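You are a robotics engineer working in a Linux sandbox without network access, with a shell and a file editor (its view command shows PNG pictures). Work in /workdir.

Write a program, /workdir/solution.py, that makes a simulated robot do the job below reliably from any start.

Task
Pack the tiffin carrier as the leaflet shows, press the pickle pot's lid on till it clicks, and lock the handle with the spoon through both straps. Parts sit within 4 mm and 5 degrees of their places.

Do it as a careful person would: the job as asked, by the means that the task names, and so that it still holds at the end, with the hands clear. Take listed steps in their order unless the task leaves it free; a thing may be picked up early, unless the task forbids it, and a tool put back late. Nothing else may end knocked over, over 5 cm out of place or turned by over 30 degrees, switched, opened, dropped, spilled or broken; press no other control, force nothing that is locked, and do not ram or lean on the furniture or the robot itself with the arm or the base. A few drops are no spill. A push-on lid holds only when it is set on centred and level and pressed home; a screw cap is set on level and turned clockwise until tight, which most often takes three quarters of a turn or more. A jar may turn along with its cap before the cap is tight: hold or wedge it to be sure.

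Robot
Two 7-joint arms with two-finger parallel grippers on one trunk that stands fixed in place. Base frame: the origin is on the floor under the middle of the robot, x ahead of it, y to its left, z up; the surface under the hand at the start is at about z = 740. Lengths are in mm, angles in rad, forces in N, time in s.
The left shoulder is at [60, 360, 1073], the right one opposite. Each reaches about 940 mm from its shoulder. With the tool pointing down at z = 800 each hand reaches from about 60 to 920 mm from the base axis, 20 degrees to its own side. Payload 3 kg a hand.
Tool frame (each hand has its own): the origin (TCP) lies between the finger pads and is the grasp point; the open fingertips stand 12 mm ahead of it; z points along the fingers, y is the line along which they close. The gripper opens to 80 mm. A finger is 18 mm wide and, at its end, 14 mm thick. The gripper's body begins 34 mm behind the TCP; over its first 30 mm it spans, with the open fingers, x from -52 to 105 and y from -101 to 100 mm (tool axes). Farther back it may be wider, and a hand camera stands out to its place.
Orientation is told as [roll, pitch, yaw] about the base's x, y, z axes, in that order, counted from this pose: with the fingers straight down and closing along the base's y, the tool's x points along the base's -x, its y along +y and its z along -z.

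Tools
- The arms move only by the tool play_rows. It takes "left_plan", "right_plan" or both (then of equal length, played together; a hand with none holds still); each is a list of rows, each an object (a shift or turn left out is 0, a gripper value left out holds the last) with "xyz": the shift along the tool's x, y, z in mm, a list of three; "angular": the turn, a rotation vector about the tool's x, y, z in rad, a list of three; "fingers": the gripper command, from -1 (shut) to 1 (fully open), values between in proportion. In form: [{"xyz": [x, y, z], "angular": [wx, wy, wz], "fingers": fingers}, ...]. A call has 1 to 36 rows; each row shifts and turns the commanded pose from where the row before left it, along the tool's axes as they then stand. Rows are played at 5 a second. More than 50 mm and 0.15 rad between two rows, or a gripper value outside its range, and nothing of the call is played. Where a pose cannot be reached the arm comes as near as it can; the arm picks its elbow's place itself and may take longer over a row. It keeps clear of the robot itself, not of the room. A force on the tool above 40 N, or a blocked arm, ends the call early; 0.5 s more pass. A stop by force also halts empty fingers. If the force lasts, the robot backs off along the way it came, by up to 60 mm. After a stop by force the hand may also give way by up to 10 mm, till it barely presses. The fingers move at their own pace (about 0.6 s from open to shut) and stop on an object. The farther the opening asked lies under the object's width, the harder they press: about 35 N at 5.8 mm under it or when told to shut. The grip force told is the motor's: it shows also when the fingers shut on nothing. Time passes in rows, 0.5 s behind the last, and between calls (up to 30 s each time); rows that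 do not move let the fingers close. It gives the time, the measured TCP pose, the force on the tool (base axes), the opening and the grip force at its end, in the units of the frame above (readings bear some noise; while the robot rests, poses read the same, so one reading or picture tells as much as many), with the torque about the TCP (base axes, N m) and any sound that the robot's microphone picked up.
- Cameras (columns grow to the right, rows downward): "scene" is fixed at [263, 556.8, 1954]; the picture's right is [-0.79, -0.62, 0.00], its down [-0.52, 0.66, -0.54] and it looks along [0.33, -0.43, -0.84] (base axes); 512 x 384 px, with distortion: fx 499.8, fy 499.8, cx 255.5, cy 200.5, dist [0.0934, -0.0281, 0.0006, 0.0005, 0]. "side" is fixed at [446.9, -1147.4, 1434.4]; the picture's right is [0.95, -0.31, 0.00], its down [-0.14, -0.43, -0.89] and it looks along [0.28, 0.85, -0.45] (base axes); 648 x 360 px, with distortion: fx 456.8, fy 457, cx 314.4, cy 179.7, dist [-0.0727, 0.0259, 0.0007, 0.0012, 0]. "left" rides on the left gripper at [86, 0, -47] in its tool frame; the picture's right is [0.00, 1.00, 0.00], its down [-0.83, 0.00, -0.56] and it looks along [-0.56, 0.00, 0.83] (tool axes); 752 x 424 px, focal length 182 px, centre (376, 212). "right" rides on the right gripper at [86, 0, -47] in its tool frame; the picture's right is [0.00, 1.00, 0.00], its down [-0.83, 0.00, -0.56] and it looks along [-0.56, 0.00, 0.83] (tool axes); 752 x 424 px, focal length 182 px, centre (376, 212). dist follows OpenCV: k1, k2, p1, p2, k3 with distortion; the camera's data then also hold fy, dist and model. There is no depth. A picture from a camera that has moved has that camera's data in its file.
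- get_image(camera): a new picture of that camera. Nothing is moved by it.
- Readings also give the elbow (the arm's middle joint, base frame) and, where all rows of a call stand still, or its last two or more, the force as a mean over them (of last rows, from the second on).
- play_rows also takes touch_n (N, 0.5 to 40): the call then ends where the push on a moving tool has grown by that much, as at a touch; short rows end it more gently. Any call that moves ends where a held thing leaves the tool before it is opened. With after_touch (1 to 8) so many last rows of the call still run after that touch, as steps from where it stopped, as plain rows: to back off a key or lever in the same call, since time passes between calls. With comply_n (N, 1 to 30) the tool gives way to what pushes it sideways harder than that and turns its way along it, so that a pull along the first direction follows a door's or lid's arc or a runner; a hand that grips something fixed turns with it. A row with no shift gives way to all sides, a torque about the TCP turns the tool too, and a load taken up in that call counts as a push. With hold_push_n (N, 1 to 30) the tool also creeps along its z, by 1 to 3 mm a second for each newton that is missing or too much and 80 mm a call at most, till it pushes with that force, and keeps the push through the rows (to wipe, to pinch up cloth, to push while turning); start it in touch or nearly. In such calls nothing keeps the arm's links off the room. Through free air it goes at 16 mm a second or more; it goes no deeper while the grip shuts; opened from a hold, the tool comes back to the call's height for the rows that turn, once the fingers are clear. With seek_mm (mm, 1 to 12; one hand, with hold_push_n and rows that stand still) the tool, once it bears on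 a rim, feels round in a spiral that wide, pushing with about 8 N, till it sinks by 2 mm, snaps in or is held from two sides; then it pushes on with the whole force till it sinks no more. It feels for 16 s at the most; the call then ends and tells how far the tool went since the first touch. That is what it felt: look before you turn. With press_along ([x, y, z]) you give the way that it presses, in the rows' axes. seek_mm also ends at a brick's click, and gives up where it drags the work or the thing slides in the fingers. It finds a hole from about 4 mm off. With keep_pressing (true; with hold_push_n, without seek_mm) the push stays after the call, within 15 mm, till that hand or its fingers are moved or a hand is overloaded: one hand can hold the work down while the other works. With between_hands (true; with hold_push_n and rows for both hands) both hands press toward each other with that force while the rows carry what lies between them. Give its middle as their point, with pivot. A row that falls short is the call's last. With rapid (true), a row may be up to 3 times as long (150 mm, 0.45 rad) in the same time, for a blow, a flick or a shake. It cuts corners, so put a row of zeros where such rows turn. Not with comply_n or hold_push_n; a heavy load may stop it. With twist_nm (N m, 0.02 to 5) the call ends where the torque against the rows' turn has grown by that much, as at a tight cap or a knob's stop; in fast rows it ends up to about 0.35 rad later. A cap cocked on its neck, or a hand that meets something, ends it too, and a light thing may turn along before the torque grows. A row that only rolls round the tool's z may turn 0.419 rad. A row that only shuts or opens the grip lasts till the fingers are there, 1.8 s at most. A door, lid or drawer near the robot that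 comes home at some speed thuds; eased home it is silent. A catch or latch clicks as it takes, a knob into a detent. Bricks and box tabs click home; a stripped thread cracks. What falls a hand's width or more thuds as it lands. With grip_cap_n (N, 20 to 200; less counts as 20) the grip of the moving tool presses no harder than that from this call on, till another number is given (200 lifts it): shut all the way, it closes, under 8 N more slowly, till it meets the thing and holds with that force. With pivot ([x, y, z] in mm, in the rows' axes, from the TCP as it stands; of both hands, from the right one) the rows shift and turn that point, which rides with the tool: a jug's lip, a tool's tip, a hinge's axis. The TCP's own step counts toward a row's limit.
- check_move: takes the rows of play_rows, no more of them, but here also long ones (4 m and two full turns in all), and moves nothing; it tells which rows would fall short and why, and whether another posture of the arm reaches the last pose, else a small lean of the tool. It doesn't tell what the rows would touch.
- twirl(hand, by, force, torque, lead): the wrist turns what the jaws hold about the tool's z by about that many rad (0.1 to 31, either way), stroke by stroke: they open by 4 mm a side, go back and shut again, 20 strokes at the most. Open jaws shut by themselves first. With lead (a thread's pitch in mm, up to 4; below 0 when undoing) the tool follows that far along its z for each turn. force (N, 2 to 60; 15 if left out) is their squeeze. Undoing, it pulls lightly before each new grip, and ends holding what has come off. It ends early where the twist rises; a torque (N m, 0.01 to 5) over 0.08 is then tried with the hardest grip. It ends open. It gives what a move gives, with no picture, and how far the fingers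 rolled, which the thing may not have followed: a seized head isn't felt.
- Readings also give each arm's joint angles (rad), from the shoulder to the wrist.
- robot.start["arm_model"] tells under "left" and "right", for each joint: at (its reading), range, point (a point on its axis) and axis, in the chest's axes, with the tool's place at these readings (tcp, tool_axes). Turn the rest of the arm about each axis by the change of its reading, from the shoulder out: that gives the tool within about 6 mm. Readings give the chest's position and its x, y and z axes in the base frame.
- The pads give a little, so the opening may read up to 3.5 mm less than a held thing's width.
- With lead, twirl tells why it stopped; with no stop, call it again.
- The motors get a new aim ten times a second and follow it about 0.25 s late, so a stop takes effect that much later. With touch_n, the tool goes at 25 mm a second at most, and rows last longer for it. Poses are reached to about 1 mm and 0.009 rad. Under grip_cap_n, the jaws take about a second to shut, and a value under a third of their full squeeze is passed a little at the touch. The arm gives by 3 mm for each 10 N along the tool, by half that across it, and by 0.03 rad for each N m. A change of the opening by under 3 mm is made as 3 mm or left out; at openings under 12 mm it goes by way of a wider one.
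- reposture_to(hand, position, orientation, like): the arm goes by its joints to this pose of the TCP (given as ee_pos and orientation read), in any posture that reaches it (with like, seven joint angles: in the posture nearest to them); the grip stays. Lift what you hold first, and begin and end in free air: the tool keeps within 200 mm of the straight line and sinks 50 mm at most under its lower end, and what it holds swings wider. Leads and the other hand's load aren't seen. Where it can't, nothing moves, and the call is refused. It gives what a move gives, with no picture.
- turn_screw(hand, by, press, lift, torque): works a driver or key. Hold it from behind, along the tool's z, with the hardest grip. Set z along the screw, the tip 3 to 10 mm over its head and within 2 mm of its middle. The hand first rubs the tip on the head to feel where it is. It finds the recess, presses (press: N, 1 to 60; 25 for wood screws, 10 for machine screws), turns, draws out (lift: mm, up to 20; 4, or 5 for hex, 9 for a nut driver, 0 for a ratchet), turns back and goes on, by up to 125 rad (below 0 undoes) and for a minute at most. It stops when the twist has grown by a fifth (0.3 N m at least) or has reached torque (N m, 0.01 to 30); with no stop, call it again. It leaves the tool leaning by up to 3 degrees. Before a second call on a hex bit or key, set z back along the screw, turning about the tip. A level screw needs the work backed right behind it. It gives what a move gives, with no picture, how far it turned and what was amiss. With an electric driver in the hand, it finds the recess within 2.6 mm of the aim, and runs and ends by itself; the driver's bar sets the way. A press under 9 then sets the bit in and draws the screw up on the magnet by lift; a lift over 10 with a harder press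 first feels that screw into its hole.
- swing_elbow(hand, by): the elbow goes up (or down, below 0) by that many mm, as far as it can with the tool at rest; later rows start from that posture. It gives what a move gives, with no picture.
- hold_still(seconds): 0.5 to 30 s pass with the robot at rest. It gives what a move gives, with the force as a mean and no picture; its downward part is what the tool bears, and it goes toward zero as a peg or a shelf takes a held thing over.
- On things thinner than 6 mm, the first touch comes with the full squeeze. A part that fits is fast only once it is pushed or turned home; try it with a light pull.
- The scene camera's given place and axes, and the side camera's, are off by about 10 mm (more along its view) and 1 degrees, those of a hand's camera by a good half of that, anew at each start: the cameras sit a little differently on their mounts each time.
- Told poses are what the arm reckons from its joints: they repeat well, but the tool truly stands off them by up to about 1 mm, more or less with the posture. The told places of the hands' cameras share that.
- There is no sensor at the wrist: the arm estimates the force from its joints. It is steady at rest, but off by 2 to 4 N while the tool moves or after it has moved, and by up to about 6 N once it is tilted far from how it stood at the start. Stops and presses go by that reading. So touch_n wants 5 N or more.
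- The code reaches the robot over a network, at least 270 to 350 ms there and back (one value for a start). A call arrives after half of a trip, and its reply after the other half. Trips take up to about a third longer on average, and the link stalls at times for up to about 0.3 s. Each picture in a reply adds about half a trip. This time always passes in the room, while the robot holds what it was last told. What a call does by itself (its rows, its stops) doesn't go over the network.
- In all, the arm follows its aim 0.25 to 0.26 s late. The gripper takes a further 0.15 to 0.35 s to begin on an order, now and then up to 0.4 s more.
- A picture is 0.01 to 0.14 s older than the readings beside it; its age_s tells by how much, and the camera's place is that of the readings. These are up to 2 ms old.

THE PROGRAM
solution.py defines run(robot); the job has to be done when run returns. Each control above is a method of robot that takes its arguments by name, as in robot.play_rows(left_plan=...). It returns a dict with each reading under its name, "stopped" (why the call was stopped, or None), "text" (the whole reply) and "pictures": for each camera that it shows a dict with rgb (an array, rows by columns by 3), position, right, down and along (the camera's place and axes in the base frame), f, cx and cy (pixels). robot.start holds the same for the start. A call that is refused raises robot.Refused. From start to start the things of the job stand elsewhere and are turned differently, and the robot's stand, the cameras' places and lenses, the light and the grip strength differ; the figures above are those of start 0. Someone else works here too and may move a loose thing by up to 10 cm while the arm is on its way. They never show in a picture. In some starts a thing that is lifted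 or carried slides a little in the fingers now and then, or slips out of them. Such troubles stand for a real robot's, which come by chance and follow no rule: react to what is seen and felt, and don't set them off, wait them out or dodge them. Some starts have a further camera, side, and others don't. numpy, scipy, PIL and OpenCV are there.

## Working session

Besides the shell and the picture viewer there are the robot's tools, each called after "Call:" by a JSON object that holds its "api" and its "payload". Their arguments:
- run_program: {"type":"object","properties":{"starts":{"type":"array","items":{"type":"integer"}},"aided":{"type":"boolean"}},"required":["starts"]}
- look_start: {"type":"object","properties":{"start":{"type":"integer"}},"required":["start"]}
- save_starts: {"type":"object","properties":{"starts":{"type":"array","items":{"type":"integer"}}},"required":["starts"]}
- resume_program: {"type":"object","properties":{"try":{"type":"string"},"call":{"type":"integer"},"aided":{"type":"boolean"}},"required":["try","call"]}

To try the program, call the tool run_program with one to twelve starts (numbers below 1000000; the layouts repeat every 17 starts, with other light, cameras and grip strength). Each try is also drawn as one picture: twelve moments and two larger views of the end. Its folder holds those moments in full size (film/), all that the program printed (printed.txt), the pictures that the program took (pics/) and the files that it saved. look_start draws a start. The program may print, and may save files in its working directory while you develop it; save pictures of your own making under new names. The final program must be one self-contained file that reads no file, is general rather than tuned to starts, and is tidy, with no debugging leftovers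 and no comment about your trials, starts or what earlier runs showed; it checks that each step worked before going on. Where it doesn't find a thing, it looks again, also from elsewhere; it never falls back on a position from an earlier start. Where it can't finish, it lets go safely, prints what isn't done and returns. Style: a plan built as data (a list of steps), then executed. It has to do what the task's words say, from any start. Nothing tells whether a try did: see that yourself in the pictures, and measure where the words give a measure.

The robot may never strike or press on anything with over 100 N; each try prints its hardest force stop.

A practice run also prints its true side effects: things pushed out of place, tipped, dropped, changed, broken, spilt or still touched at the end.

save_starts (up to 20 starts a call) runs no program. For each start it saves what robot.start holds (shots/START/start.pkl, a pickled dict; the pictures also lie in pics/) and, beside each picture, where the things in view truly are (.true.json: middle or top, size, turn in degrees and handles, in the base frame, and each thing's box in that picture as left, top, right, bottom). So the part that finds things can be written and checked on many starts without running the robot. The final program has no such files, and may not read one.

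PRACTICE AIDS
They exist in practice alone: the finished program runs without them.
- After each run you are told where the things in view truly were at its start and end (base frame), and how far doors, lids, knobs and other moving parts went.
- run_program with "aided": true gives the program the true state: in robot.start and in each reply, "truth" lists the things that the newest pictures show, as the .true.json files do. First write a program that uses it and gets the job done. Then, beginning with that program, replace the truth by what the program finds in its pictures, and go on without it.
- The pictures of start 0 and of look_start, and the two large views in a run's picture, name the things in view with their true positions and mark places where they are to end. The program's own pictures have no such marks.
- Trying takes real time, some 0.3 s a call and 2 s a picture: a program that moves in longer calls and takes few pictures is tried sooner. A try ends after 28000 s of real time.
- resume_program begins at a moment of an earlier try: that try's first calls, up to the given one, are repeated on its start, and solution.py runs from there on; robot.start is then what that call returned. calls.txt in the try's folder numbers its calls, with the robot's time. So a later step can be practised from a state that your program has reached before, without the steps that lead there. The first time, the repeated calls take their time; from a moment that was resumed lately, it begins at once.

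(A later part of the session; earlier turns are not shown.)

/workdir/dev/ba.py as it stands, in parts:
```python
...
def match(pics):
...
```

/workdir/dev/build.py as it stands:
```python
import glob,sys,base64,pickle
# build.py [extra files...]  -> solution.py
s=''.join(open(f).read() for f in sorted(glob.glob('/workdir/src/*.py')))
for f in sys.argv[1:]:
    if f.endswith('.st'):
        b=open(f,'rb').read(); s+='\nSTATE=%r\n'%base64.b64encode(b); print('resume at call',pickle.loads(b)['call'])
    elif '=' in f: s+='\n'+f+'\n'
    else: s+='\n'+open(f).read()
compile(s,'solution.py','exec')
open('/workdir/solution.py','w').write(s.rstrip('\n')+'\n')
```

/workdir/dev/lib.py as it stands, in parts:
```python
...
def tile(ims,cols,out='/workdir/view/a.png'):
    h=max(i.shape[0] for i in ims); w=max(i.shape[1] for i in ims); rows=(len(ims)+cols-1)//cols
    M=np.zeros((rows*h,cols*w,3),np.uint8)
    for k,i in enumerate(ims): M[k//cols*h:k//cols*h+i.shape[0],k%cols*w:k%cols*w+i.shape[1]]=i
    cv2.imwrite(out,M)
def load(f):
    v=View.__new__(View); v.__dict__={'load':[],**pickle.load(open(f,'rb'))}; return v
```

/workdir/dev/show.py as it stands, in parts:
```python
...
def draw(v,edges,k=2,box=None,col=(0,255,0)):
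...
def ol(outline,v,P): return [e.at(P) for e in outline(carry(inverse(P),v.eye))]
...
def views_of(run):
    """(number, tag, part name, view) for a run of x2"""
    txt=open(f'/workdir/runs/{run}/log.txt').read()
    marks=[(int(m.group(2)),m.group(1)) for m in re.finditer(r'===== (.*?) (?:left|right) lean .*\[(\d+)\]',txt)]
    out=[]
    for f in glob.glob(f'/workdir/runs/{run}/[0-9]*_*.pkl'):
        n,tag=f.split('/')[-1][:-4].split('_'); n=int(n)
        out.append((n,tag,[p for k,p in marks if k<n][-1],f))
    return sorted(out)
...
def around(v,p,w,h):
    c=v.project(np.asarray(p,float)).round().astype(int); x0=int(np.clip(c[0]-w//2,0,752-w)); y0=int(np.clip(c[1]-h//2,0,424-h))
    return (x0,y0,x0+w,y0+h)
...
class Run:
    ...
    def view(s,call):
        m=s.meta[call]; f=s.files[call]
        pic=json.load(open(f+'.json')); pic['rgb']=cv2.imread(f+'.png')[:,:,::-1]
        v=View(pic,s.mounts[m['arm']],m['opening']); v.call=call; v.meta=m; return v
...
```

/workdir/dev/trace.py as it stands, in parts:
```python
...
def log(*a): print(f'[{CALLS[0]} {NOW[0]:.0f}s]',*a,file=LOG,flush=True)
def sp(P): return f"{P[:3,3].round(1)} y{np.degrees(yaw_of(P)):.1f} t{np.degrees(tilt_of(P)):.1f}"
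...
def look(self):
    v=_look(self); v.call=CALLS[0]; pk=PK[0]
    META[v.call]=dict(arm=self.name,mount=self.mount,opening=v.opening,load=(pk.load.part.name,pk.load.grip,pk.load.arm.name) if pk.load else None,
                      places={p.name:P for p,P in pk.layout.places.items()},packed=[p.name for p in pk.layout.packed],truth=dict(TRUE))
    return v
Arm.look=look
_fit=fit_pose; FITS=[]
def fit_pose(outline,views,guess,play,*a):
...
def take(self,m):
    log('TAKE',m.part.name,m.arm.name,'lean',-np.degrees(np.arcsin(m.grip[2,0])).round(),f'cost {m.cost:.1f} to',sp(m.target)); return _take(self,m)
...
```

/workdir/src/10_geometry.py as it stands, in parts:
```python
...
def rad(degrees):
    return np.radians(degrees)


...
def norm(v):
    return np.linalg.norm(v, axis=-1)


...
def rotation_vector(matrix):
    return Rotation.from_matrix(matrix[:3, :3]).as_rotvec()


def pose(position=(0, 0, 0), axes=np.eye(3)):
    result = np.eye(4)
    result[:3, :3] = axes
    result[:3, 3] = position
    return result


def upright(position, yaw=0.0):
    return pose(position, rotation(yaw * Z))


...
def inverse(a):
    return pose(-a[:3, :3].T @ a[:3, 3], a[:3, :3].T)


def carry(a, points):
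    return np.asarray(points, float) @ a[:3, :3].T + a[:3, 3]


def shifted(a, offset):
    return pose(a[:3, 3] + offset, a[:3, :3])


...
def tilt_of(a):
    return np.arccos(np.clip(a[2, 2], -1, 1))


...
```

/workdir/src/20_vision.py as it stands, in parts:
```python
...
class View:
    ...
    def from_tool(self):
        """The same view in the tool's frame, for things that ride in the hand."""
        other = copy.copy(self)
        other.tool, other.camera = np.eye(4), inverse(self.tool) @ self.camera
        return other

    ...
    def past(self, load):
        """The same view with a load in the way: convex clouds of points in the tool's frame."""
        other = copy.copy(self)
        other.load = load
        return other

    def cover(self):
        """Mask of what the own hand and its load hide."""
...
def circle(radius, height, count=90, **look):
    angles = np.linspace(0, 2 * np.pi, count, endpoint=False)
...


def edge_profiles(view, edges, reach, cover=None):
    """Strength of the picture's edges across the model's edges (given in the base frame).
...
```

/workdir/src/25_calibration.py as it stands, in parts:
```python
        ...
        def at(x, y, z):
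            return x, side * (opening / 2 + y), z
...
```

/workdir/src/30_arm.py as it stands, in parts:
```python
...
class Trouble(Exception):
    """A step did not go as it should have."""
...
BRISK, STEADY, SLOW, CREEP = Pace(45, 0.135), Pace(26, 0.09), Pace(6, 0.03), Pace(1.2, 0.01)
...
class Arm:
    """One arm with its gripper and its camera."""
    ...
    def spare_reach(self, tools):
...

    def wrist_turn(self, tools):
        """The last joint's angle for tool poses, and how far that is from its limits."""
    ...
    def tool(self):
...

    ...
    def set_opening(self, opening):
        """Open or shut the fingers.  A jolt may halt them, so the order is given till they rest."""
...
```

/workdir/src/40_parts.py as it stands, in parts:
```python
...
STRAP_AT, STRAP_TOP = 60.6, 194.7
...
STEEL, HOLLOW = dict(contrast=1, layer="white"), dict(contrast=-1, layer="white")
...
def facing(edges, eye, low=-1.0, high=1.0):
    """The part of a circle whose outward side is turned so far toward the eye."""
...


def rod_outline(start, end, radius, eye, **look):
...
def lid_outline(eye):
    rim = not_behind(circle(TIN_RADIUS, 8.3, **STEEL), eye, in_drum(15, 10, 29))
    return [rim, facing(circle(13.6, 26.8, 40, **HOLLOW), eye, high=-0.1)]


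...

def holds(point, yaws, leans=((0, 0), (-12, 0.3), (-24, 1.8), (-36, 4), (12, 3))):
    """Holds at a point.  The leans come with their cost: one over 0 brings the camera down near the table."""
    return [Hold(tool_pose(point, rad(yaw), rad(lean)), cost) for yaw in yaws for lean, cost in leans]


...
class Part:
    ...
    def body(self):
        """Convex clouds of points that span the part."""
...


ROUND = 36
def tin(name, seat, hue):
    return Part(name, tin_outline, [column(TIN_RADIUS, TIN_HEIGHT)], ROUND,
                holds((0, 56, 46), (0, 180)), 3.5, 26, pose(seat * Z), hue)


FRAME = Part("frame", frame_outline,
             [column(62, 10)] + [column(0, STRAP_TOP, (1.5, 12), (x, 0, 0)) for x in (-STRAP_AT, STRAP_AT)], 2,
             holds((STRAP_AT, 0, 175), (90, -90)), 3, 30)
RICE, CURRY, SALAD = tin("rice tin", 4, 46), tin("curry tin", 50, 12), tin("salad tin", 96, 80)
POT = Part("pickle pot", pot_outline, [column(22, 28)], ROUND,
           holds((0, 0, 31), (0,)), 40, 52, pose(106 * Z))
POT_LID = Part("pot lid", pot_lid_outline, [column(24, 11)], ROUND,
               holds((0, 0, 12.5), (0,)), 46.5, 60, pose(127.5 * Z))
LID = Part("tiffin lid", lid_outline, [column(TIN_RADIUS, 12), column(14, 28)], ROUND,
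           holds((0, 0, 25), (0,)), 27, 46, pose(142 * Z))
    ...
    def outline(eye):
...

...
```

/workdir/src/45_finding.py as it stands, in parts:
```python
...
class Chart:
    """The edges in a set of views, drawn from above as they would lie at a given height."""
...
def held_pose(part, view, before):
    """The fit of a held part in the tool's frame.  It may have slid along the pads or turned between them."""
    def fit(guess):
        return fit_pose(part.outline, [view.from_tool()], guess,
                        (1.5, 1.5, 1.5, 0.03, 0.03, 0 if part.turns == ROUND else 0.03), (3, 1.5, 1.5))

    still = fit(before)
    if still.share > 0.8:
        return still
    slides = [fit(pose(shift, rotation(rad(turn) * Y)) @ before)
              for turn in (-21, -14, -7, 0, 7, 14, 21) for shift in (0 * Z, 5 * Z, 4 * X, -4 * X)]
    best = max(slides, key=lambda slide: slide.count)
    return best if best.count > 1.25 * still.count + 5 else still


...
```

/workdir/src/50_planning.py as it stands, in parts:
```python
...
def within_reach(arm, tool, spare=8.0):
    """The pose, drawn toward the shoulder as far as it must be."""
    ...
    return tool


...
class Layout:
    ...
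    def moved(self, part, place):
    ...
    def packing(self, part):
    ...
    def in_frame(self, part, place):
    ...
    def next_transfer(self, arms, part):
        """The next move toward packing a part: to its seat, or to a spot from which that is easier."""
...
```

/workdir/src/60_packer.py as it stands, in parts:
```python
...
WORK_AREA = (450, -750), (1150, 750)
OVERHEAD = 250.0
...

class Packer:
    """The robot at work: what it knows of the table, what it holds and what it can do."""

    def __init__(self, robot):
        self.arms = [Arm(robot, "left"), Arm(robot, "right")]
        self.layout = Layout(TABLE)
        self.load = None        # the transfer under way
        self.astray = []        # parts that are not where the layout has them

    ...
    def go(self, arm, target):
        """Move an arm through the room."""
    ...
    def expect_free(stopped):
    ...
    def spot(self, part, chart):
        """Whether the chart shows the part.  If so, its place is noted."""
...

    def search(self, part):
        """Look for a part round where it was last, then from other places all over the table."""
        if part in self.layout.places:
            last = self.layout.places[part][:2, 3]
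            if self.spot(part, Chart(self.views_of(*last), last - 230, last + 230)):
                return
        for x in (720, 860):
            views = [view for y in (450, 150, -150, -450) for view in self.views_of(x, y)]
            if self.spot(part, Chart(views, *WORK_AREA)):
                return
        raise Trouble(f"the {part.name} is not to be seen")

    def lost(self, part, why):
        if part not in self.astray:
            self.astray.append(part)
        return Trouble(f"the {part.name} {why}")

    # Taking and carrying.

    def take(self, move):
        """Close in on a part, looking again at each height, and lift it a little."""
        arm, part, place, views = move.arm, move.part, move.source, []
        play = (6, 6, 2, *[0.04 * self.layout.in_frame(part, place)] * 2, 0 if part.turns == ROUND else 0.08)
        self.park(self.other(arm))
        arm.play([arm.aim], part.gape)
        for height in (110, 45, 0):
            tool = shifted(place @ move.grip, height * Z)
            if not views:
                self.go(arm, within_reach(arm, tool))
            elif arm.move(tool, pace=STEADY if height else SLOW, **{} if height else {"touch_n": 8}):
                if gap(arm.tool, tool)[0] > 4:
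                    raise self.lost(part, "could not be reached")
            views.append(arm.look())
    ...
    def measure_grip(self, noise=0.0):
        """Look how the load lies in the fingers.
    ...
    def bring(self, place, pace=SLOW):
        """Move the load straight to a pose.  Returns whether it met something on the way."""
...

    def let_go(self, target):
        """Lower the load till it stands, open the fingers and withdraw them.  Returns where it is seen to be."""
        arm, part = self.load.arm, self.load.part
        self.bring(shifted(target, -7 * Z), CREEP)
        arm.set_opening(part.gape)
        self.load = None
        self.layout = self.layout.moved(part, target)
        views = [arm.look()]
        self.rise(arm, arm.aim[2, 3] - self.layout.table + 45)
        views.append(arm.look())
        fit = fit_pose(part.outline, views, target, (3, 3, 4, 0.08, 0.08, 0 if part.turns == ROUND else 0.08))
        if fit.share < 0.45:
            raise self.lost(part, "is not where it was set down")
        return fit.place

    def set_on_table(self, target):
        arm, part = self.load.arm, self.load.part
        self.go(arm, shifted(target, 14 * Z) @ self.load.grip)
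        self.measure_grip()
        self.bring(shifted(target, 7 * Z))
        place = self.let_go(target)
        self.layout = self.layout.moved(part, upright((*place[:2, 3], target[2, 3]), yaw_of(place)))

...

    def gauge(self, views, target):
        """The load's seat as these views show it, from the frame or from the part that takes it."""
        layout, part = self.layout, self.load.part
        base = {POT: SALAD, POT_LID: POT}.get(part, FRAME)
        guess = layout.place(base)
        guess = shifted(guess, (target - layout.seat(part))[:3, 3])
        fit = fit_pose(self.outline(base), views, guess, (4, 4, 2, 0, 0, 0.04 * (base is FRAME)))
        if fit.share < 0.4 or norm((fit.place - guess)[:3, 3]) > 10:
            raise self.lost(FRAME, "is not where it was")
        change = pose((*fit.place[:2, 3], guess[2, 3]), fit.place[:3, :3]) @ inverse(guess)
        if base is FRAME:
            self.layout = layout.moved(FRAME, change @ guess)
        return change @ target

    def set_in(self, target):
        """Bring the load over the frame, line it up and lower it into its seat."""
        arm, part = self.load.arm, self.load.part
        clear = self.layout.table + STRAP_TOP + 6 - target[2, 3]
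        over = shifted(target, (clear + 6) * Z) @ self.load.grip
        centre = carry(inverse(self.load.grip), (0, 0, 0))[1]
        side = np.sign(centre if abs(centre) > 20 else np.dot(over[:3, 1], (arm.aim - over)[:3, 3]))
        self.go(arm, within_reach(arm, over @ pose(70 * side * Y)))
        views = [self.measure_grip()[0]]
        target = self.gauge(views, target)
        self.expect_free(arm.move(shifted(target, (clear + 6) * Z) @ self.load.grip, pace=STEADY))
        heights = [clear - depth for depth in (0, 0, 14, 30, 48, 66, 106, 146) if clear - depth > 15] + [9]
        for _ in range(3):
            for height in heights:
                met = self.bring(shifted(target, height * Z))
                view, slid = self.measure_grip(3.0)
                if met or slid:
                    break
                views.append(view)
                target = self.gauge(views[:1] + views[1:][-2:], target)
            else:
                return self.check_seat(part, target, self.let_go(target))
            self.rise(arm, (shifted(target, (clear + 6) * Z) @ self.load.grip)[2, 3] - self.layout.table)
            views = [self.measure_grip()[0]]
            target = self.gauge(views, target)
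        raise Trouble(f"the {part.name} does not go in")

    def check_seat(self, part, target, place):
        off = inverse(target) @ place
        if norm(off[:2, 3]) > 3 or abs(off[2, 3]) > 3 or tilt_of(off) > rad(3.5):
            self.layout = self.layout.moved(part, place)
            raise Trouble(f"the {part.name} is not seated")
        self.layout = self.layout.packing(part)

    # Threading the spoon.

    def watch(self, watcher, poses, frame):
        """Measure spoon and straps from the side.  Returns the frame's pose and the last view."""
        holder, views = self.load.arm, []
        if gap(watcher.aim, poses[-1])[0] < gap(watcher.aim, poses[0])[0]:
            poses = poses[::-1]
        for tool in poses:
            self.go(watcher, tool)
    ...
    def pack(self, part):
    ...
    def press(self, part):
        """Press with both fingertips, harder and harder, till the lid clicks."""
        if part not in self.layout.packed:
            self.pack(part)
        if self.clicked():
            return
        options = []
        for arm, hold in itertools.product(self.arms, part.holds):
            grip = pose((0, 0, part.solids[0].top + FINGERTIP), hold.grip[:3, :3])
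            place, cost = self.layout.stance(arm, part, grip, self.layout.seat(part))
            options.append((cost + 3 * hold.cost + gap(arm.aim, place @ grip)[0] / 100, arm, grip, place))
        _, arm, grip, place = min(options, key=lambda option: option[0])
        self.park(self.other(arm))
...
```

View /workdir/view/a.png

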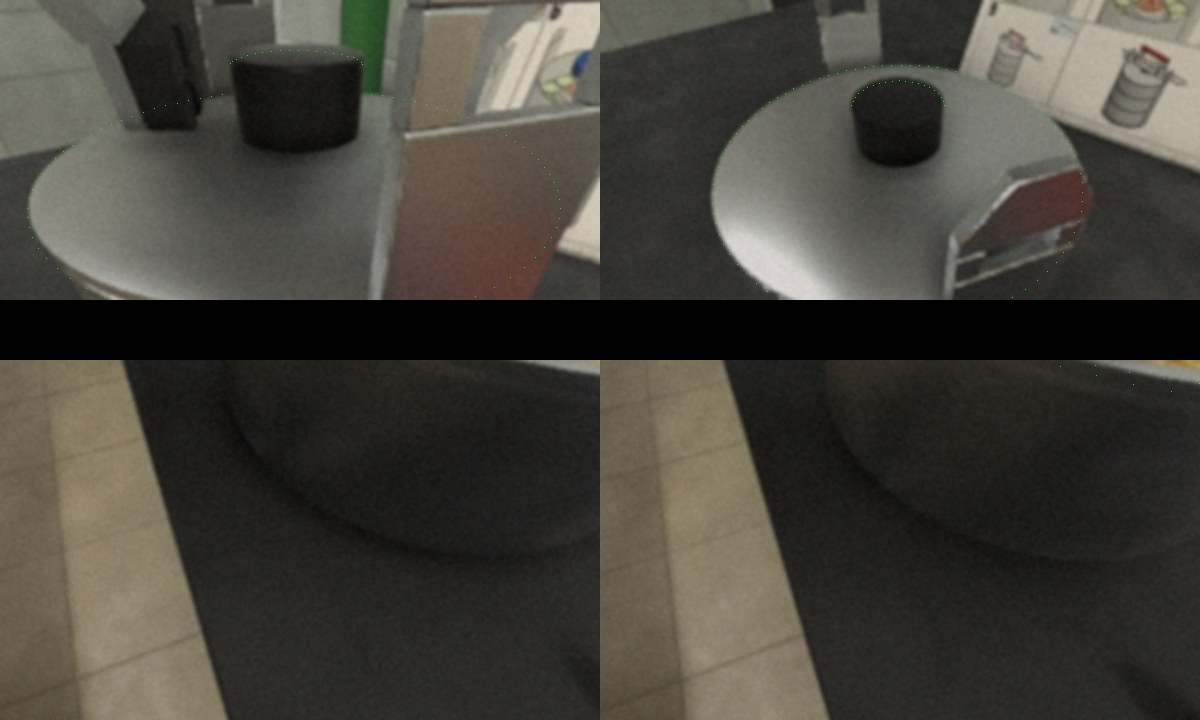

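```bash
cd /workdir && cat > /tmp/a.py <<'E'
exec(open('/workdir/dev/show.py').read())
R=Run('015_start0'); ims=[]
for k in (76,78):
    v=R.view(k); P=v.tool@inverse(R.meta[76]['load'][1]); box=around(v,carry(P,(10,0,50)),330,170)
    ims.append(draw(v,ol(RICE.outline,v,P),2,box,(0,0,255)))
    for rs in ((3,1.5,1.5),(6,3,1.5,1.5)):
        f=fit_pose(RICE.outline,[v.from_tool()],inverse(R.meta[76]['load'][1]),(1.5,1.5,1.5,.03,.03,0),rs); d=R.meta[76]['load'][1]@f.place; print(k,f.share,f.count,d[:3,3],np.degrees(rotation_vector(d)))
tile(ims,2)
E
python3 /tmp/a.py
```

```text
76 0.234375 30 [-0.451 -0.461  0.503] [0.255 0.712 0.   ]
76 0.8636363636363636 114 [-0.109  0.653  1.953] [ 0.302 -0.276 -0.001]
78 0.0625 8 [ 0.007  0.023 -0.176] [ 0.051  0.099 -0.   ]
78 0.5954198473282443 78 [-0.305  0.795  1.907] [ 0.429 -0.153  0.001]
```

View /workdir/view/a.png

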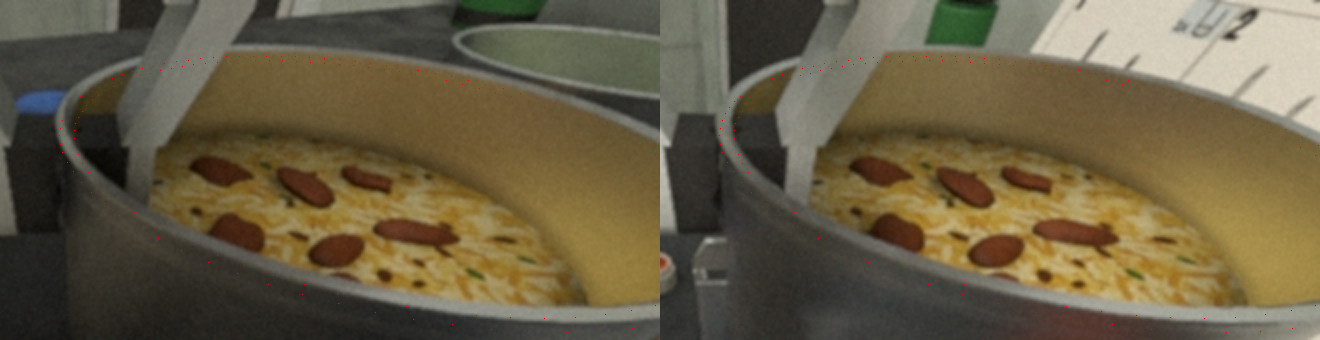

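```bash
cd /workdir && cat > /tmp/a.py <<'E'
exec(open('/workdir/dev/show.py').read())
for run in ('014_start1','014_start3','014_start4'):
    vs=[load(f) for n,t,p,f in views_of(run) if p=='tiffin lid' and t in 'ab'][:2]
    if not vs: continue
    txt=open(f'runs/{run}/log.txt').read(); m=re.search(r'===== tiffin lid.*\n(?:.*\n)*?src \[ *(\S+) +(\S+) +(\S+?) *\]',txt); P=upright([float(x) for x in m.groups()])
    P=fit_pose(LID.outline,vs,P,(2,2,2,0,0,0)).place
    def score(f): 
        return np.mean(np.concatenate([edge_profiles(v,e.at(P),0,v.cover())[4][:,1] for v in vs for e in f(carry(inverse(P),v.eye))]))
    print(run,[(r,round(score(lambda eye:rod_outline((0,0,15),(0,0,24),r,eye,**HOLLOW)))) for r in (13,13.4,13.7,14,14.3,14.6)])
    print([(z,round(score(lambda eye:[facing(circle(13.9,z,40,**HOLLOW),eye,low=.3)]))) for z in np.arange(10,15,.5).tolist()])
E
python3 /tmp/a.py
```

```text
014_start1 [(13, 20), (13.4, 24), (13.7, 23), (14, 20), (14.3, 14), (14.6, 9)]
[(10.0, 6), (10.5, 8), (11.0, 10), (11.5, 13), (12.0, 16), (12.5, 19), (13.0, 21), (13.5, 22), (14.0, 21), (14.5, 19)]
014_start3 [(13, 23), (13.4, 33), (13.7, 35), (14, 29), (14.3, 19), (14.6, 9)]
[(10.0, 6), (10.5, 9), (11.0, 13), (11.5, 19), (12.0, 27), (12.5, 33), (13.0, 36), (13.5, 34), (14.0, 30), (14.5, 24)]
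014_start4 [(13, 22), (13.4, 35), (13.7, 38), (14, 34), (14.3, 23), (14.6, 12)]
[(10.0, 5), (10.5, 8), (11.0, 13), (11.5, 19), (12.0, 27), (12.5, 33), (13.0, 37), (13.5, 35), (14.0, 30), (14.5, 24)]
```

```bash
cd /workdir && cat > dev/ed.py <<'E'
def ed(f,*pairs):
    f=f if f.startswith(('dev/','/')) else __import__('glob').glob(f'/workdir/src/{f}*')[0]; s=open(f).read()
    for a,b in zip(pairs[::2],pairs[1::2]):
        if isinstance(a,tuple):
            i=s.index(a[0]); j=s.index(a[1],i+1) if a[1] else len(s); s=s[:i]+b+s[j:]
        else:
            assert s.count(a)==1,(s.count(a),a); s=s.replace(a,b)
    open(f,'w').write(s)
E
python3 - <<'E'
exec(open('dev/ed.py').read())
ed('40','''    return [rim, facing(circle(13.6, 26.8, 40, **HOLLOW), eye, high=-0.1)]''',
'''    knob = dict(weight=2, **HOLLOW)
    return ([rim, facing(circle(13.6, 26.8, 30, **HOLLOW), eye, high=-0.1), facing(circle(13.6, 13, 40, **knob), eye, 0.3)]
            + rod_outline((0, 0, 15), (0, 0, 25), 13.6, eye, **knob))''',
'(12, 3))','(12, 6))','holds((0, 56, 46)','holds((0, 56, 49.5)')
ed('45','''(1.5, 1.5, 1.5, 0.03, 0.03, 0 if part.turns == ROUND else 0.03), (3, 1.5, 1.5))''','''(1.5, 1.5, 1.5, 0.03, 0.03, 0 if part.turns == ROUND else 0.03))''',
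"for turn in (-21, -14, -7, 0, 7, 14, 21) for shift in (0 * Z, 5 * Z, 4 * X, -4 * X)]","for turn in (-21, -14, -7, 0, 7, 14, 21) for shift in (0 * Z, 6 * Z, 6 * X, -6 * X)]")
ed('60',('    def search(self','    def lost('),'''    def search(self, part):
        """Look for a part round where it was last, then from other places all over the table."""
        if part in self.layout.places:
            last = self.layout.places[part]
            views = self.views_of(*last[:2, 3])
            if self.spot(part, Chart(views, last[:2, 3] - 230, last[:2, 3] + 230)) or self.spot_in_frame(part, views):
                return
        for x in (720, 860):
            views = [view for y in (450, 150, -150, -450) for view in self.views_of(x, y)]
            if self.spot(part, Chart(views, *WORK_AREA)):
                return
        raise Trouble(f"the {part.name} is not to be seen")

    def spot_in_frame(self, part, views):
        """Whether the views show the part at its seat, or nearly.  If so, that is noted."""
        if part is FRAME:
            return False
        seat = self.layout.seat(part)
        fit = self.locate(part, views, seat)
        if fit.share < 0.62:
            return False
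        self.layout = self.layout.packing(part) if seated(seat, fit.place) else self.layout.moved(part, fit.place)
        return True

    def locate(self, part, views, guess):
        """The fit of a part that may lie askew, leaving out what the straps hide."""
        if self.layout.in_frame(part, guess):
            straps = [carry(self.layout.places[FRAME], cloud) for cloud in FRAME.body()[1:]]
            views = [view.past([carry(inverse(view.tool), strap) for strap in straps]) for view in views]
        return fit_pose(part.outline, views, guess, (3, 3, 4, 0.08, 0.08, 0 if part.turns == ROUND else 0.08))

''',
('    def let_go(','    def set_on_table'),'''    def let_go(self, target):
        """Lower the load till it stands, open the fingers and withdraw them.  Returns where it is seen to be."""
        arm, part = self.load.arm, self.load.part
        self.bring(shifted(target, -7 * Z), CREEP)
        arm.set_opening(part.gape)
        self.load = None
        self.layout = self.layout.moved(part, target)
        height, views = arm.aim[2, 3] - self.layout.table, []
        for rise in (30, max(75, OVERHEAD - height) if self.layout.in_frame(part, target) else 75):
            self.rise(arm, height + rise)
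            views.append(arm.look())
        fit = self.locate(part, views, target)
        if fit.share < 0.45:
            raise self.lost(part, "is not where it was set down")
        return fit.place

''',
('    def gauge(','    # Threading'),'''    def gauge(self, views, target):
        """The load's seat as these views show it, from the frame or from the part that takes it."""
        layout, part = self.layout, self.load.part
        base = {POT: SALAD, POT_LID: POT}.get(part, FRAME)
        guess = shifted(layout.place(base), (target - layout.seat(part))[:3, 3])
        fit = fit_pose(self.outline(base), views, guess, (4, 4, 2, 0, 0, 0.04 * (base is FRAME)))
        if fit.share < 0.4 or norm((fit.place - guess)[:3, 3]) > 10:
            raise self.lost(FRAME, "is not where it was")
        change = pose((*fit.place[:2, 3], guess[2, 3]), fit.place[:3, :3]) @ inverse(guess)
        if base is FRAME:
            self.layout = layout.moved(FRAME, change @ guess)
        return change @ target

    def line_up(self, target, clear):
        """Look into the frame from beside and from above, and hold the load over its seat.  Returns the seat."""
        arm = self.load.arm
        over = shifted(target, (clear + 6) * Z) @ self.load.grip
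        off_axis = inverse(self.load.grip)[1, 3]
        side = np.sign(off_axis if abs(off_axis) > 20 else np.dot(over[:3, 1], (arm.aim - over)[:3, 3]) or 1)
        self.go(arm, within_reach(arm, over @ pose(70 * side * Y)))
        views = [self.measure_grip()[0]]
        for height in (clear + 6, clear):
            target = self.gauge(views, target)
            self.expect_free(arm.move(shifted(target, height * Z) @ self.load.grip, pace=STEADY))
            views.append(self.measure_grip(2.5)[0])
        return self.gauge(views, target)

    def lower(self, target, clear):
        """Let the load down between the straps, stage by stage.  Returns whether it met nothing."""
        for height in [clear - depth for depth in (12, 28, 46, 66, 116) if clear - depth > 15] + [9]:
            if self.bring(shifted(target, height * Z)) or self.measure_grip(3.5)[1]:
                return False
        return True

    def set_in(self, target):
        """Bring the load over the frame, line it up and lower it into its seat."""
        arm, part = self.load.arm, self.load.part
        clear = self.layout.table + STRAP_TOP + 6 - target[2, 3]
        for _ in range(3):
            target = self.line_up(target, clear)
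            height = arm.aim[2, 3] - self.layout.table
            if self.lower(target, clear):
                place = self.let_go(target)
                if not seated(target, place):
                    self.layout = self.layout.moved(part, place)
                    raise Trouble(f"the {part.name} is not seated")
                self.layout = self.layout.packing(part)
                return
            self.rise(arm, height + 6)
        raise Trouble(f"the {part.name} does not go in")

''',
'''        for _ in range(3):
            move = self.layout.next_transfer(self.arms, part)
            if not move:
                break
            self.take(move)
            if self.layout.in_frame(part, move.target):
                return self.set_in(move.target)
            self.set_on_table(move.target)
        raise Trouble(f"no arm can bring the {part.name} to its place")
''','''        for _ in range(3):
            if part in self.layout.packed:
                return
            move = self.layout.next_transfer(self.arms, part)
            if not move:
                break
            self.take(move)
            (self.set_in if self.layout.in_frame(part, move.target) else self.set_on_table)(move.target)
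        if part not in self.layout.packed:
            raise Trouble(f"no arm can bring the {part.name} to its place")
''',
'''        if part not in self.layout.packed:
            self.pack(part)
        if self.clicked''','''        self.pack(part)
        if self.clicked''',
'''class Packer:''','''def seated(seat, place):
    off = inverse(seat) @ place
    return norm(off[:2, 3]) < 3.5 and abs(off[2, 3]) < 3.5 and tilt_of(off) < rad(3.5)


class Packer:''')
ed('dev/trace.py','''_fit=fit_pose;''','''_play=Arm.play
def play(self,poses,*a,**k):
    want=poses[-1]; s=_play(self,poses,*a,**k)
    if s=='fell short': log('   SHORT',self.name,'want',sp(want),'is',sp(self.tool),'spare',self.spare_reach(want),self.wrist_turn(want),self.reading[self.name+'_joint angles'],[l[:300] for l in self.reading['text'].split('\\n') if not l.startswith(('time','left','right','chest'))])
    return s
Arm.play=play
_fit=fit_pose;''')
E
cat > dev/summ.py <<'E'
import sys,re,glob
for d in sys.argv[1:]:
    try: L=open(d+'/log.txt').read().split('\n')
    except: continue
    lo={}
    for l in L:
        m=re.match(r'\[\d+ \d+s\] +(take|held|gauge|locate|watch|thread|lock|press|detect) .*? (\d\.\d\d)/(\d+)',l)
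        if m: lo[m.group(1)]=min(lo.get(m.group(1),1),float(m.group(2)))
    print('##',d.split('/')[1],L[-2][:40],' '.join(f'{k}{v:.2f}' for k,v in lo.items()))
    for l in L:
        if any(k in l for k in('TROUBLE','SHORT','thud','limit','left the tool','GAVE')) or ('MOVED' in l and '-m' in sys.argv): print('  ',l[:190])
E
python3 dev/build.py dev/trace.py
```

```text
(no output)
```

Call:
{"api": "run_program", "payload": {"starts": [0,1,2], "aided": true}}

```text
start 0: the program ran to its end; ended at 1070 s after 642 calls; force stops 0; side effects: none; picture: runs/016_start0/film.png
truly, at the start (base frame, mm): tiffin frame middle [831.0, -1.0, 837.0], turned -177.0 degrees; chicken rice tin middle [651.0, 153.0, 766.0], turned -88.0 degrees; curry tin middle [831.0, -208.0, 766.0], turned 103.0 degrees; salad tin middle [846.0, 207.0, 766.0], turned 78.0 degrees; pickle pot middle [746.0, 353.0, 754.0], turned 118.0 degrees; tiffin lid middle [661.0, -288.0, 754.0], turned -31.0 degrees; tiffin handle middle [830.0, -376.0, 765.0], turned 74.0 degrees; tiffin spoon middle [653.0, -28.0, 759.0], turned -75.0 degrees; pickle pot lid middle [656.0, 379.0, 746.0], turned -33.0 degrees; spoon rest middle [653.0, -28.0, 749.0], turned -75.0 degrees
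truly, at the end (base frame, mm): tiffin frame middle [739.0, 31.0, 837.0], turned -100.0 degrees; chicken rice tin middle [738.0, 29.0, 770.0], turned -77.0 degrees; curry tin middle [738.0, 31.0, 816.0], turned 134.0 degrees; salad tin middle [738.0, 31.0, 862.0], turned 49.0 degrees; pickle pot middle [736.0, 31.0, 860.0], turned 60.0 degrees; tiffin lid middle [738.0, 30.0, 896.0], turned 178.0 degrees; tiffin handle middle [738.0, 31.0, 935.0], turned 126.0 degrees; tiffin spoon middle [651.0, -21.0, 759.0], turned -73.0 degrees; pickle pot lid middle [736.0, 31.0, 872.0], turned -91.0 degrees
Trying to slip the handle over both straps: the handle is not seated.
Trying to slip the handle over both straps: the handle does not go in.
Trying to slip the handle over both straps: the frame is not where it was.
Trying to slip the handle over both straps: the handle is not where it was.
Trying to lock the handle with the spoon: a move ended early (fell short).
Trying to lock the handle with the spoon: a move ended early (fell short).
Trying to lock the handle with the spoon: a move ended early (fell short).
Trying to lock the handle with the spoon: a move ended early (fell short).
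Trying to lock the handle with the spoon: a move ended early (fell short).
Trying to lock the handle with the spoon: a move ended early (fell short).
Trying to lock the handle with the spoon: a move ended early (fell short).
Not done: lock the handle with the spoon

start 1: the program ran to its end; ended at 566 s after 348 calls; force stops 0; side effects: none; picture: runs/016_start1/film.png
truly, at the start (base frame, mm): tiffin frame middle [814.0, 30.0, 837.0], turned 44.0 degrees; chicken rice tin middle [664.0, 269.0, 766.0], turned -92.0 degrees; curry tin middle [808.0, -133.0, 766.0], turned 179.0 degrees; salad tin middle [825.0, 257.0, 766.0], turned -179.0 degrees; pickle pot middle [683.0, 490.0, 754.0], turned -124.0 degrees; tiffin lid middle [612.0, -159.0, 754.0], turned -90.0 degrees; tiffin handle middle [720.0, -372.0, 765.0], turned -80.0 degrees; tiffin spoon middle [605.0, 94.0, 759.0], turned -110.0 degrees; pickle pot lid middle [589.0, 429.0, 746.0], turned -44.0 degrees; spoon rest middle [605.0, 94.0, 749.0], turned -110.0 degrees
truly, at the end (base frame, mm): tiffin frame middle [734.0, 32.0, 837.0], turned 71.0 degrees; chicken rice tin middle [734.0, 32.0, 770.0], turned 156.0 degrees; curry tin middle [734.0, 33.0, 816.0], turned 178.0 degrees; salad tin middle [734.0, 32.0, 862.0], turned 98.0 degrees; pickle pot middle [734.0, 33.0, 860.0], turned 166.0 degrees; tiffin lid middle [734.0, 32.0, 896.0], turned -116.0 degrees; tiffin handle middle [799.0, -113.0, 765.0], turned 28.0 degrees; tiffin spoon middle [605.0, 94.0, 759.0], turned -110.0 degrees; pickle pot lid middle [734.0, 33.0, 872.0], turned -123.0 degrees
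Trying to stand the frame where both hands reach it: the frame is not where it was.
Trying to set the curry tin on the rice tin: a move ended early (stopped in row 7 (right hand): the held thing left the tool; the commanded pose is now the measured one).
Trying to slip the handle over both straps: a move ended early (stopped in row 26 (right hand): the held thing left the tool; the commanded pose is now the measured one).
Trying to slip the handle over both straps: no arm can bring the handle to its place.
Trying to slip the handle over both straps: no arm can bring the handle to its place.
Trying to slip the handle over both straps: no arm can bring the handle to its place.
Trying to slip the handle over both straps: no arm can bring the handle to its place.
Trying to slip the handle over both straps: no arm can bring the handle to its place.
Trying to slip the handle over both straps: no arm can bring the handle to its place.
Not done: slip the handle over both straps

start 2: the program ran to its end; ended at 1346 s after 780 calls; force stops 0; side effects: none; picture: runs/016_start2/film.png
truly, at the start (base frame, mm): tiffin frame middle [802.0, -85.0, 837.0], turned -75.0 degrees; chicken rice tin middle [676.0, 281.0, 766.0], turned -172.0 degrees; curry tin middle [804.0, -370.0, 766.0], turned -65.0 degrees; salad tin middle [737.0, 71.0, 766.0], turned 177.0 degrees; pickle pot middle [791.0, 230.0, 754.0], turned 23.0 degrees; tiffin lid middle [627.0, -173.0, 754.0], turned -108.0 degrees; tiffin handle middle [619.0, -311.0, 765.0], turned 11.0 degrees; tiffin spoon middle [596.0, 22.0, 759.0], turned -101.0 degrees; pickle pot lid middle [630.0, 420.0, 746.0], turned -74.0 degrees; spoon rest middle [596.0, 22.0, 749.0], turned -101.0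 degrees
truly, at the end (base frame, mm): tiffin frame middle [794.0, -152.0, 837.0], turned 68.0 degrees; chicken rice tin middle [794.0, -151.0, 770.0], turned 116.0 degrees; curry tin middle [793.0, -152.0, 816.0], turned 12.0 degrees; salad tin middle [793.0, -152.0, 862.0], turned 155.0 degrees; pickle pot middle [792.0, -152.0, 860.0], turned 2.0 degrees; tiffin lid middle [793.0, -151.0, 896.0], turned -110.0 degrees; tiffin handle middle [793.0, -151.0, 935.0], turned 68.0 degrees; tiffin spoon middle [598.0, 21.0, 759.0], turned -100.0 degrees; pickle pot lid middle [792.0, -152.0, 872.0], turned -116.0 degrees
Trying to set the rice tin in the frame: the frame is not where it was.
Trying to lock the handle with the spoon: the frame is not where it was.
Trying to lock the handle with the spoon: the frame is not where it was.
Trying to lock the handle with the spoon: the frame is not where it was.
Trying to lock the handle with the spoon: the frame is not where it was.
Trying to lock the handle with the spoon: the frame is not where it was.
Trying to lock the handle with the spoon: the frame is not where it was.
Trying to lock the handle with the spoon: the frame is not where it was.
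Not done: lock the handle with the spoon
```

```bash
cd /workdir; awk '/===== 9/,0' runs/016_start0/log.txt | grep -v ' take \|MOVED tiffin [^fh]\|MOVED [cps]' | head -24 | cut -c1-170; grep -m2 SHORT runs/016_start0/log.txt | cut -c1-600; echo; awk '/===== 10/,0' runs/016_start2/log.txt | head -8 | cut -c1-170; echo; grep -B4 -A8 -m1 TROUBLE runs/016_start2/log.txt | cut -c1-150
```

```text
[277 445s] ===== 9 slip the handle over both straps
[277 445s] TAKE handle right lean 12.0 cost 6.4 to [734.7  40.9 910. ] y68.3 t0.0
[284 457s]      confirms 0.67/122
[288 462s]    held [-0.5 -0.3  1.8] [-0.  -0.1 -0.1] 0.70/83 disp2.0 o15.0 at [ 830.2 -375.8  754.6] y73.7 t0.2 TRUE [829, -376, 779] z754 y74 t0
[290 468s]    held [-2.   1.  -4.7] [0.2 6.2 0.3] 0.58/114 disp12.6 o15.0 at [792.9  11.7 945.9] y68.6 t0.1 TRUE [792, 12, 969] z943 y69 t0
[290 468s]    gauge outline d [0.7 1.4 2.4] [0.  0.  1.7] 0.66/155 [735.7  39.7 742.4] y-110.0 t0.0 TRUE [735, 40, 837] z740 y-110 t0
[292 471s]    held [0.3 1.  0. ] [ 1.3 -0.3  0.6] 0.59/115 disp1.9 o15.0 at [735.6  39.6 946. ] y69.6 t0.2 TRUE [735, 39, 974] z941 y70 t6
[292 471s]    gauge outline d [-0.2 -0.4  2.1] [0.  0.  0.1] 0.65/238 [735.5  40.1 742.1] y-109.9 t0.0 TRUE [735, 40, 837] z740 y-110 t0
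[294 472s]    held [0.3 1.1 0.1] [ 1.2 -0.4  0.7] 0.60/117 disp2.2 o15.0 at [735.5  40.9 940.7] y70.1 t0.3 TRUE [735, 40, 968] z936 y70 t6
[294 472s]    gauge outline d [-0.1 -0.1  2.1] [0.  0.  0.1] 0.64/323 [735.3  40.2 742.1] y-109.8 t0.0 TRUE [735, 40, 837] z740 y-110 t0
[296 475s]    held [-0.1  0.8  1.3] [ 1.7 -1.   0.5] 0.62/119 disp3.3 o15.0 at [735.5  40.3 929.6] y70.1 t0.1 TRUE [735, 40, 957] z926 y70 t5
[298 477s]    held [-0.1  0.8  1.3] [ 1.8 -1.   0.8] 0.64/124 disp3.6 o15.0 at [735.2  39.9 918.5] y70.1 t0.1 TRUE [734, 39, 946] z915 y70 t5
[301 481s]    held [-6.1  0.1 -0.2] [ 0.4 -0.1  0.3] 0.62/115 disp6.3 o15.0 at [801.5  15.4 948.8] y70.5 t0.2 TRUE [801, 15, 975] z944 y70 t5
[301 481s]    gauge outline d [0.3 0.6 2.3] [ 0.  0. -0.] 0.67/165 [735.8  39.7 742.3] y-109.9 t0.0 TRUE [735, 40, 837] z740 y-110 t0
[303 484s]    held [-0.1  0.   0.2] [-0.7  0.  -0.4] 0.61/112 disp1.1 o15.0 at [735.4  39.7 946.9] y70.2 t0.1 TRUE [737, 45, 973] z943 y69 t4
[303 484s]    gauge outline d [-0.2 -0.3  2.1] [ 0.   0.  -0.1] 0.65/239 [735.6  40.  742.1] y-110.0 t0.0 TRUE [735, 40, 837] z740 y-110 t0
[305 485s]    held [-0.1  0.1  0.4] [-1.  -0.2 -0.6] 0.60/111 disp1.6 o15.0 at [735.4  40.  941. ] y69.7 t0.1 TRUE [737, 45, 968] z937 y69 t4
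[305 485s]    gauge outline d [-0.1 -0.2  2. ] [ 0.  0. -0.] 0.67/322 [735.5  40.2 742. ] y-110.0 t0.0 TRUE [735, 40, 837] z740 y-110 t0
[306 488s]    STOP stopped in row 4 (right hand): the force on the tool changed by as much as was asked; the  [-1.0, 1.3, 2.3] [1.0, -0.5, 0.8]
[309 491s]    held [-8.8  0.8 -4.6] [ 0.2 14.2 -0.2] 0.34/72 disp24.6 o14.8 at [670.7  65.9 944.5] y69.7 t0.1 TRUE [671, 70, 971] z946 y68 t1
[309 491s]    gauge outline d [ 0.6 -0.3  2.1] [ 0.   0.  -0.4] 0.62/151 [734.9  39.8 742.1] y-110.4 t0.0 TRUE [735, 40, 837] z740 y-110 t0
[311 493s]    held [ 0.  -0.2  0.2] [-0.5 -0.3  0.2] 0.40/92 disp0.8 o14.8 at [735.   39.9 946.7] y69.7 t0.0 TRUE [736, 44, 980] z938 y69 t14
[311 493s]    gauge outline d [-0.3  0.3  1.5] [0.  0.  0.6] 0.55/147 [735.3  39.9 741.5] y-109.8 t0.0 TRUE [735, 40, 837] z740 y-110 t0
[313 495s]    held [ 0.4 -0.1  0.4] [ 0.1 -0.7 -0.5] 0.42/98 disp1.5 o14.8 at [735.2  40.  940.6] y70.2 t0.0 TRUE [737, 45, 974] z932 y69 t14
[465 735s]    SHORT right want [560.5 271.3 918.2] y126.5 t165.0 is [550.5 259.9 917.6] y126.7 t165.0 spare -16.371419231264213 (np.float64(1.8733397731242298), np.float64(0.2036602268757699)) [1.065, 1.255, -0.361, 0.48, 0.091, 1.503, 1.854] []
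[492 786s]    SHORT right want [560.5 271.3 918.2] y126.5 t165.0 is [550.6 257.3 916.1] y126.4 t164.9 spare -16.371419231264213 (np.float64(1.8733397731242298), np.float64(0.2036602268757699)) [1.063, 1.274, -0.387, 0.447, 0.119, 1.527, 1.855] []

[405 635s] ===== 10 lock the handle with the spoon
[405 635s] TAKE spoon right lean 15.0 cost 4.6 to [ 787.3 -162.2  917. ] y-111.7 t0.0
[408 639s]    take spoon d [-1.1 -1.1  0.6] [ 0.   0.  -0.1] 1.00/157 [595.   21.8 761.1] y-101.0 t0.0 TRUE [596, 22, 759] z756 y-101 t0
[410 641s]    take spoon d [-0.   0.   0.8] [0. 0. 0.] 1.00/314 [595.1  21.8 761.3] y-101.0 t0.0 TRUE [596, 22, 759] z756 y-101 t0
[412 644s]    take spoon d [-0.1  0.   0.8] [0. 0. 0.] 1.00/469 [595.2  21.9 761.3] y-101.0 t0.0 TRUE [596, 22, 759] z756 y-101 t0
[418 654s]    gauge outline d [18.5  0.2  1.2] [ 0.   0.  -0.4] 0.76/161 [ 789.6 -156.1  741.2] y67.9 t0.0 TRUE [794, -152, 837] z740 y68 t0
[418 654s] TROUBLE the frame is not where it was
[423 666s]    STOP stopped in row 10 (right hand): the force on the tool changed by as much as was asked; the [-0.2, -0.8, 1.7] [-0.8, 0.4, -1.3]

[58 138s]    take tin d [-0.1 -0.2 -0.2] [0. 0. 0.] 0.89/437 [675.9 279.5 739.8] y170.0 t0.0 TRUE [676, 281, 766] z740 y-172 t0
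[62 143s]    held [ 0.2  0.7 -0.6] [0.2 0.  0. ] 0.89/111 disp1.1 o4.1 at [676.1 279.  753.8] y169.7 t0.3 TRUE [676, 280, 779] z753 y-172 t0
[64 150s]    held [ 0.2  0.2 -0. ] [ 0.1 -0.1 -0. ] 0.73/91 disp0.4 o4.1 at [784.4 -69.2 945.1] y70.5 t0.2 TRUE [785, -68, 971] z944 y89 t1
[64 150s]    gauge outline d [0.  1.4 0.1] [ 0.   0.  -0.5] 0.00/0 [756.8 -66.6 740.1] y-110.3 t0.0 TRUE [794, -152, 837] z740 y68 t0
[64 150s] TROUBLE the frame is not where it was
[67 157s]    held [-0.2 -0.  -0.1] [0.  0.1 0. ] 0.88/110 disp0.2 o4.1 at [678.4 280.7 754.5] y169.7 t0.3 TRUE [679, 282, 780] z754 y-172 t0
[69 162s]    STOP stopped in row 11 (left hand): the force on the tool changed by as much as was asked; the  [-0.1, -0.7, -2.5] [0.9, 2.2, 0.6]
[75 168s]    locate tin d [ 0.4  0.7 -0. ] [0.1 0.1 0. ] 0.86/288 [675.3 278.9 740. ] y170.0 t0.1 TRUE [676, 281, 766] z740 y-171 t0
[84 185s]  detect frame [ 792.6 -151.3  740.2] y67.5 t0.0 0.86/597 TRUE [794, -152, 837] z740 y68 t0
[84 185s] TAKE rice tin left lean -0.0 cost 11.3 to [664.7 203.9 740. ] y-10.0 t0.0
[88 195s]    take tin d [-0.1  0.2  0.4] [0. 0. 0.] 0.97/175 [675.2 279.1 740.4] y0.0 t0.0 TRUE [676, 281, 766] z740 y-171 t0
[90 198s]    take tin d [0.1 0.1 0.5] [0. 0. 0.] 0.94/319 [675.3 279.2 740.5] y0.0 t0.0 TRUE [676, 281, 766] z740 y-171 t0
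[92 201s]    take tin d [0.1 0.1 0.3] [0. 0. 0.] 0.89/439 [675.4 279.3 740.3] y0.0 t0.0 TRUE [676, 281, 766] z740 y-171 t0
```

```bash
cd /workdir && awk '/===== 9/,0' runs/016_start1/log.txt | grep -v ' take ' | head -9 | cut -c1-170; grep -B3 -A5 -m1 'left the tool' runs/016_start1/log.txt | cut -c1-150
```

```text
[311 504s] ===== 9 slip the handle over both straps
[311 504s] TAKE handle right lean -0.0 cost 5.7 to [735.   33.4 910. ] y70.5 t0.0
[323 524s]    held [-0.6 -0.4  1.1] [-0.4  0.1  0.1] 0.92/102 disp1.5 o15.1 at [ 720.6 -373.6  753.9] y-80.1 t0.1 TRUE [720, -372, 779] z754 y-80 t1
[324 531s]    HEARD thud
[324 531s]    STOP stopped in row 26 (right hand): the held thing left the tool; the commanded pose is now th [0.3, 0.5, -0.7] [-0.4, -0.3, 1.5]
[324 531s] TROUBLE a move ended early (stopped in row 26 (right hand): the held thing left the tool; the commanded pose is now the measured one)
[335 547s]  detect handle [ 799.9 -113.4  741.2] y28.5 t0.0 0.97/581 TRUE [799, -113, 765] z740 y28 t0
[335 547s] TROUBLE no arm can bring the handle to its place
[337 551s] TROUBLE no arm can bring the handle to its place
[106 213s]    take tin d [ 0.1 -0.   1.2] [0. 0. 0.] 0.99/335 [ 809.1 -134.2  741.2] y70.0 t0.0 TRUE [808, -133, 766] z740 y179 t0
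[108 216s]    take tin d [-0.  -0.   1.2] [0. 0. 0.] 0.93/461 [ 809.1 -134.2  741.2] y70.0 t0.0 TRUE [808, -133, 766] z740 y179 t0
[112 221s]    held [-0.2  0.6  0.3] [0.1 0.  0. ] 0.74/96 disp0.7 o4.1 at [ 809.2 -133.8  754.1] y69.9 t0.2 TRUE [808, -133, 779] z753 y179 t0
[113 224s]    STOP stopped in row 7 (right hand): the held thing left the tool; the commanded pose is now the [1.3, 0.4, -1.2] [-1.3, 0.4, 0.0]
[113 224s] TROUBLE a move ended early (stopped in row 7 (right hand): the held thing left the tool; the commanded pose is now the measured one)
[124 240s]  detect curry tin [ 809.7 -128.1  740.8] y0.0 t0.0 1.00/540 TRUE [809, -128, 766] z740 y177 t0
[124 240s] TAKE curry tin right lean -0.0 cost 0.1 to [735.2  33.7 790. ] y70.7 t0.0
[127 244s]    take tin d [-0.3 -0.1  0.9] [0. 0. 0.] 0.99/179 [ 809.7 -128.4  740.9] y70.0 t0.0 TRUE [809, -128, 766] z740 y177 t0
[129 246s]    take tin d [ 0.  -0.1  1.5] [0. 0. 0.] 0.99/337 [ 809.7 -128.3  741.5] y70.0 t0.0 TRUE [809, -128, 766] z740 y177 t0
```

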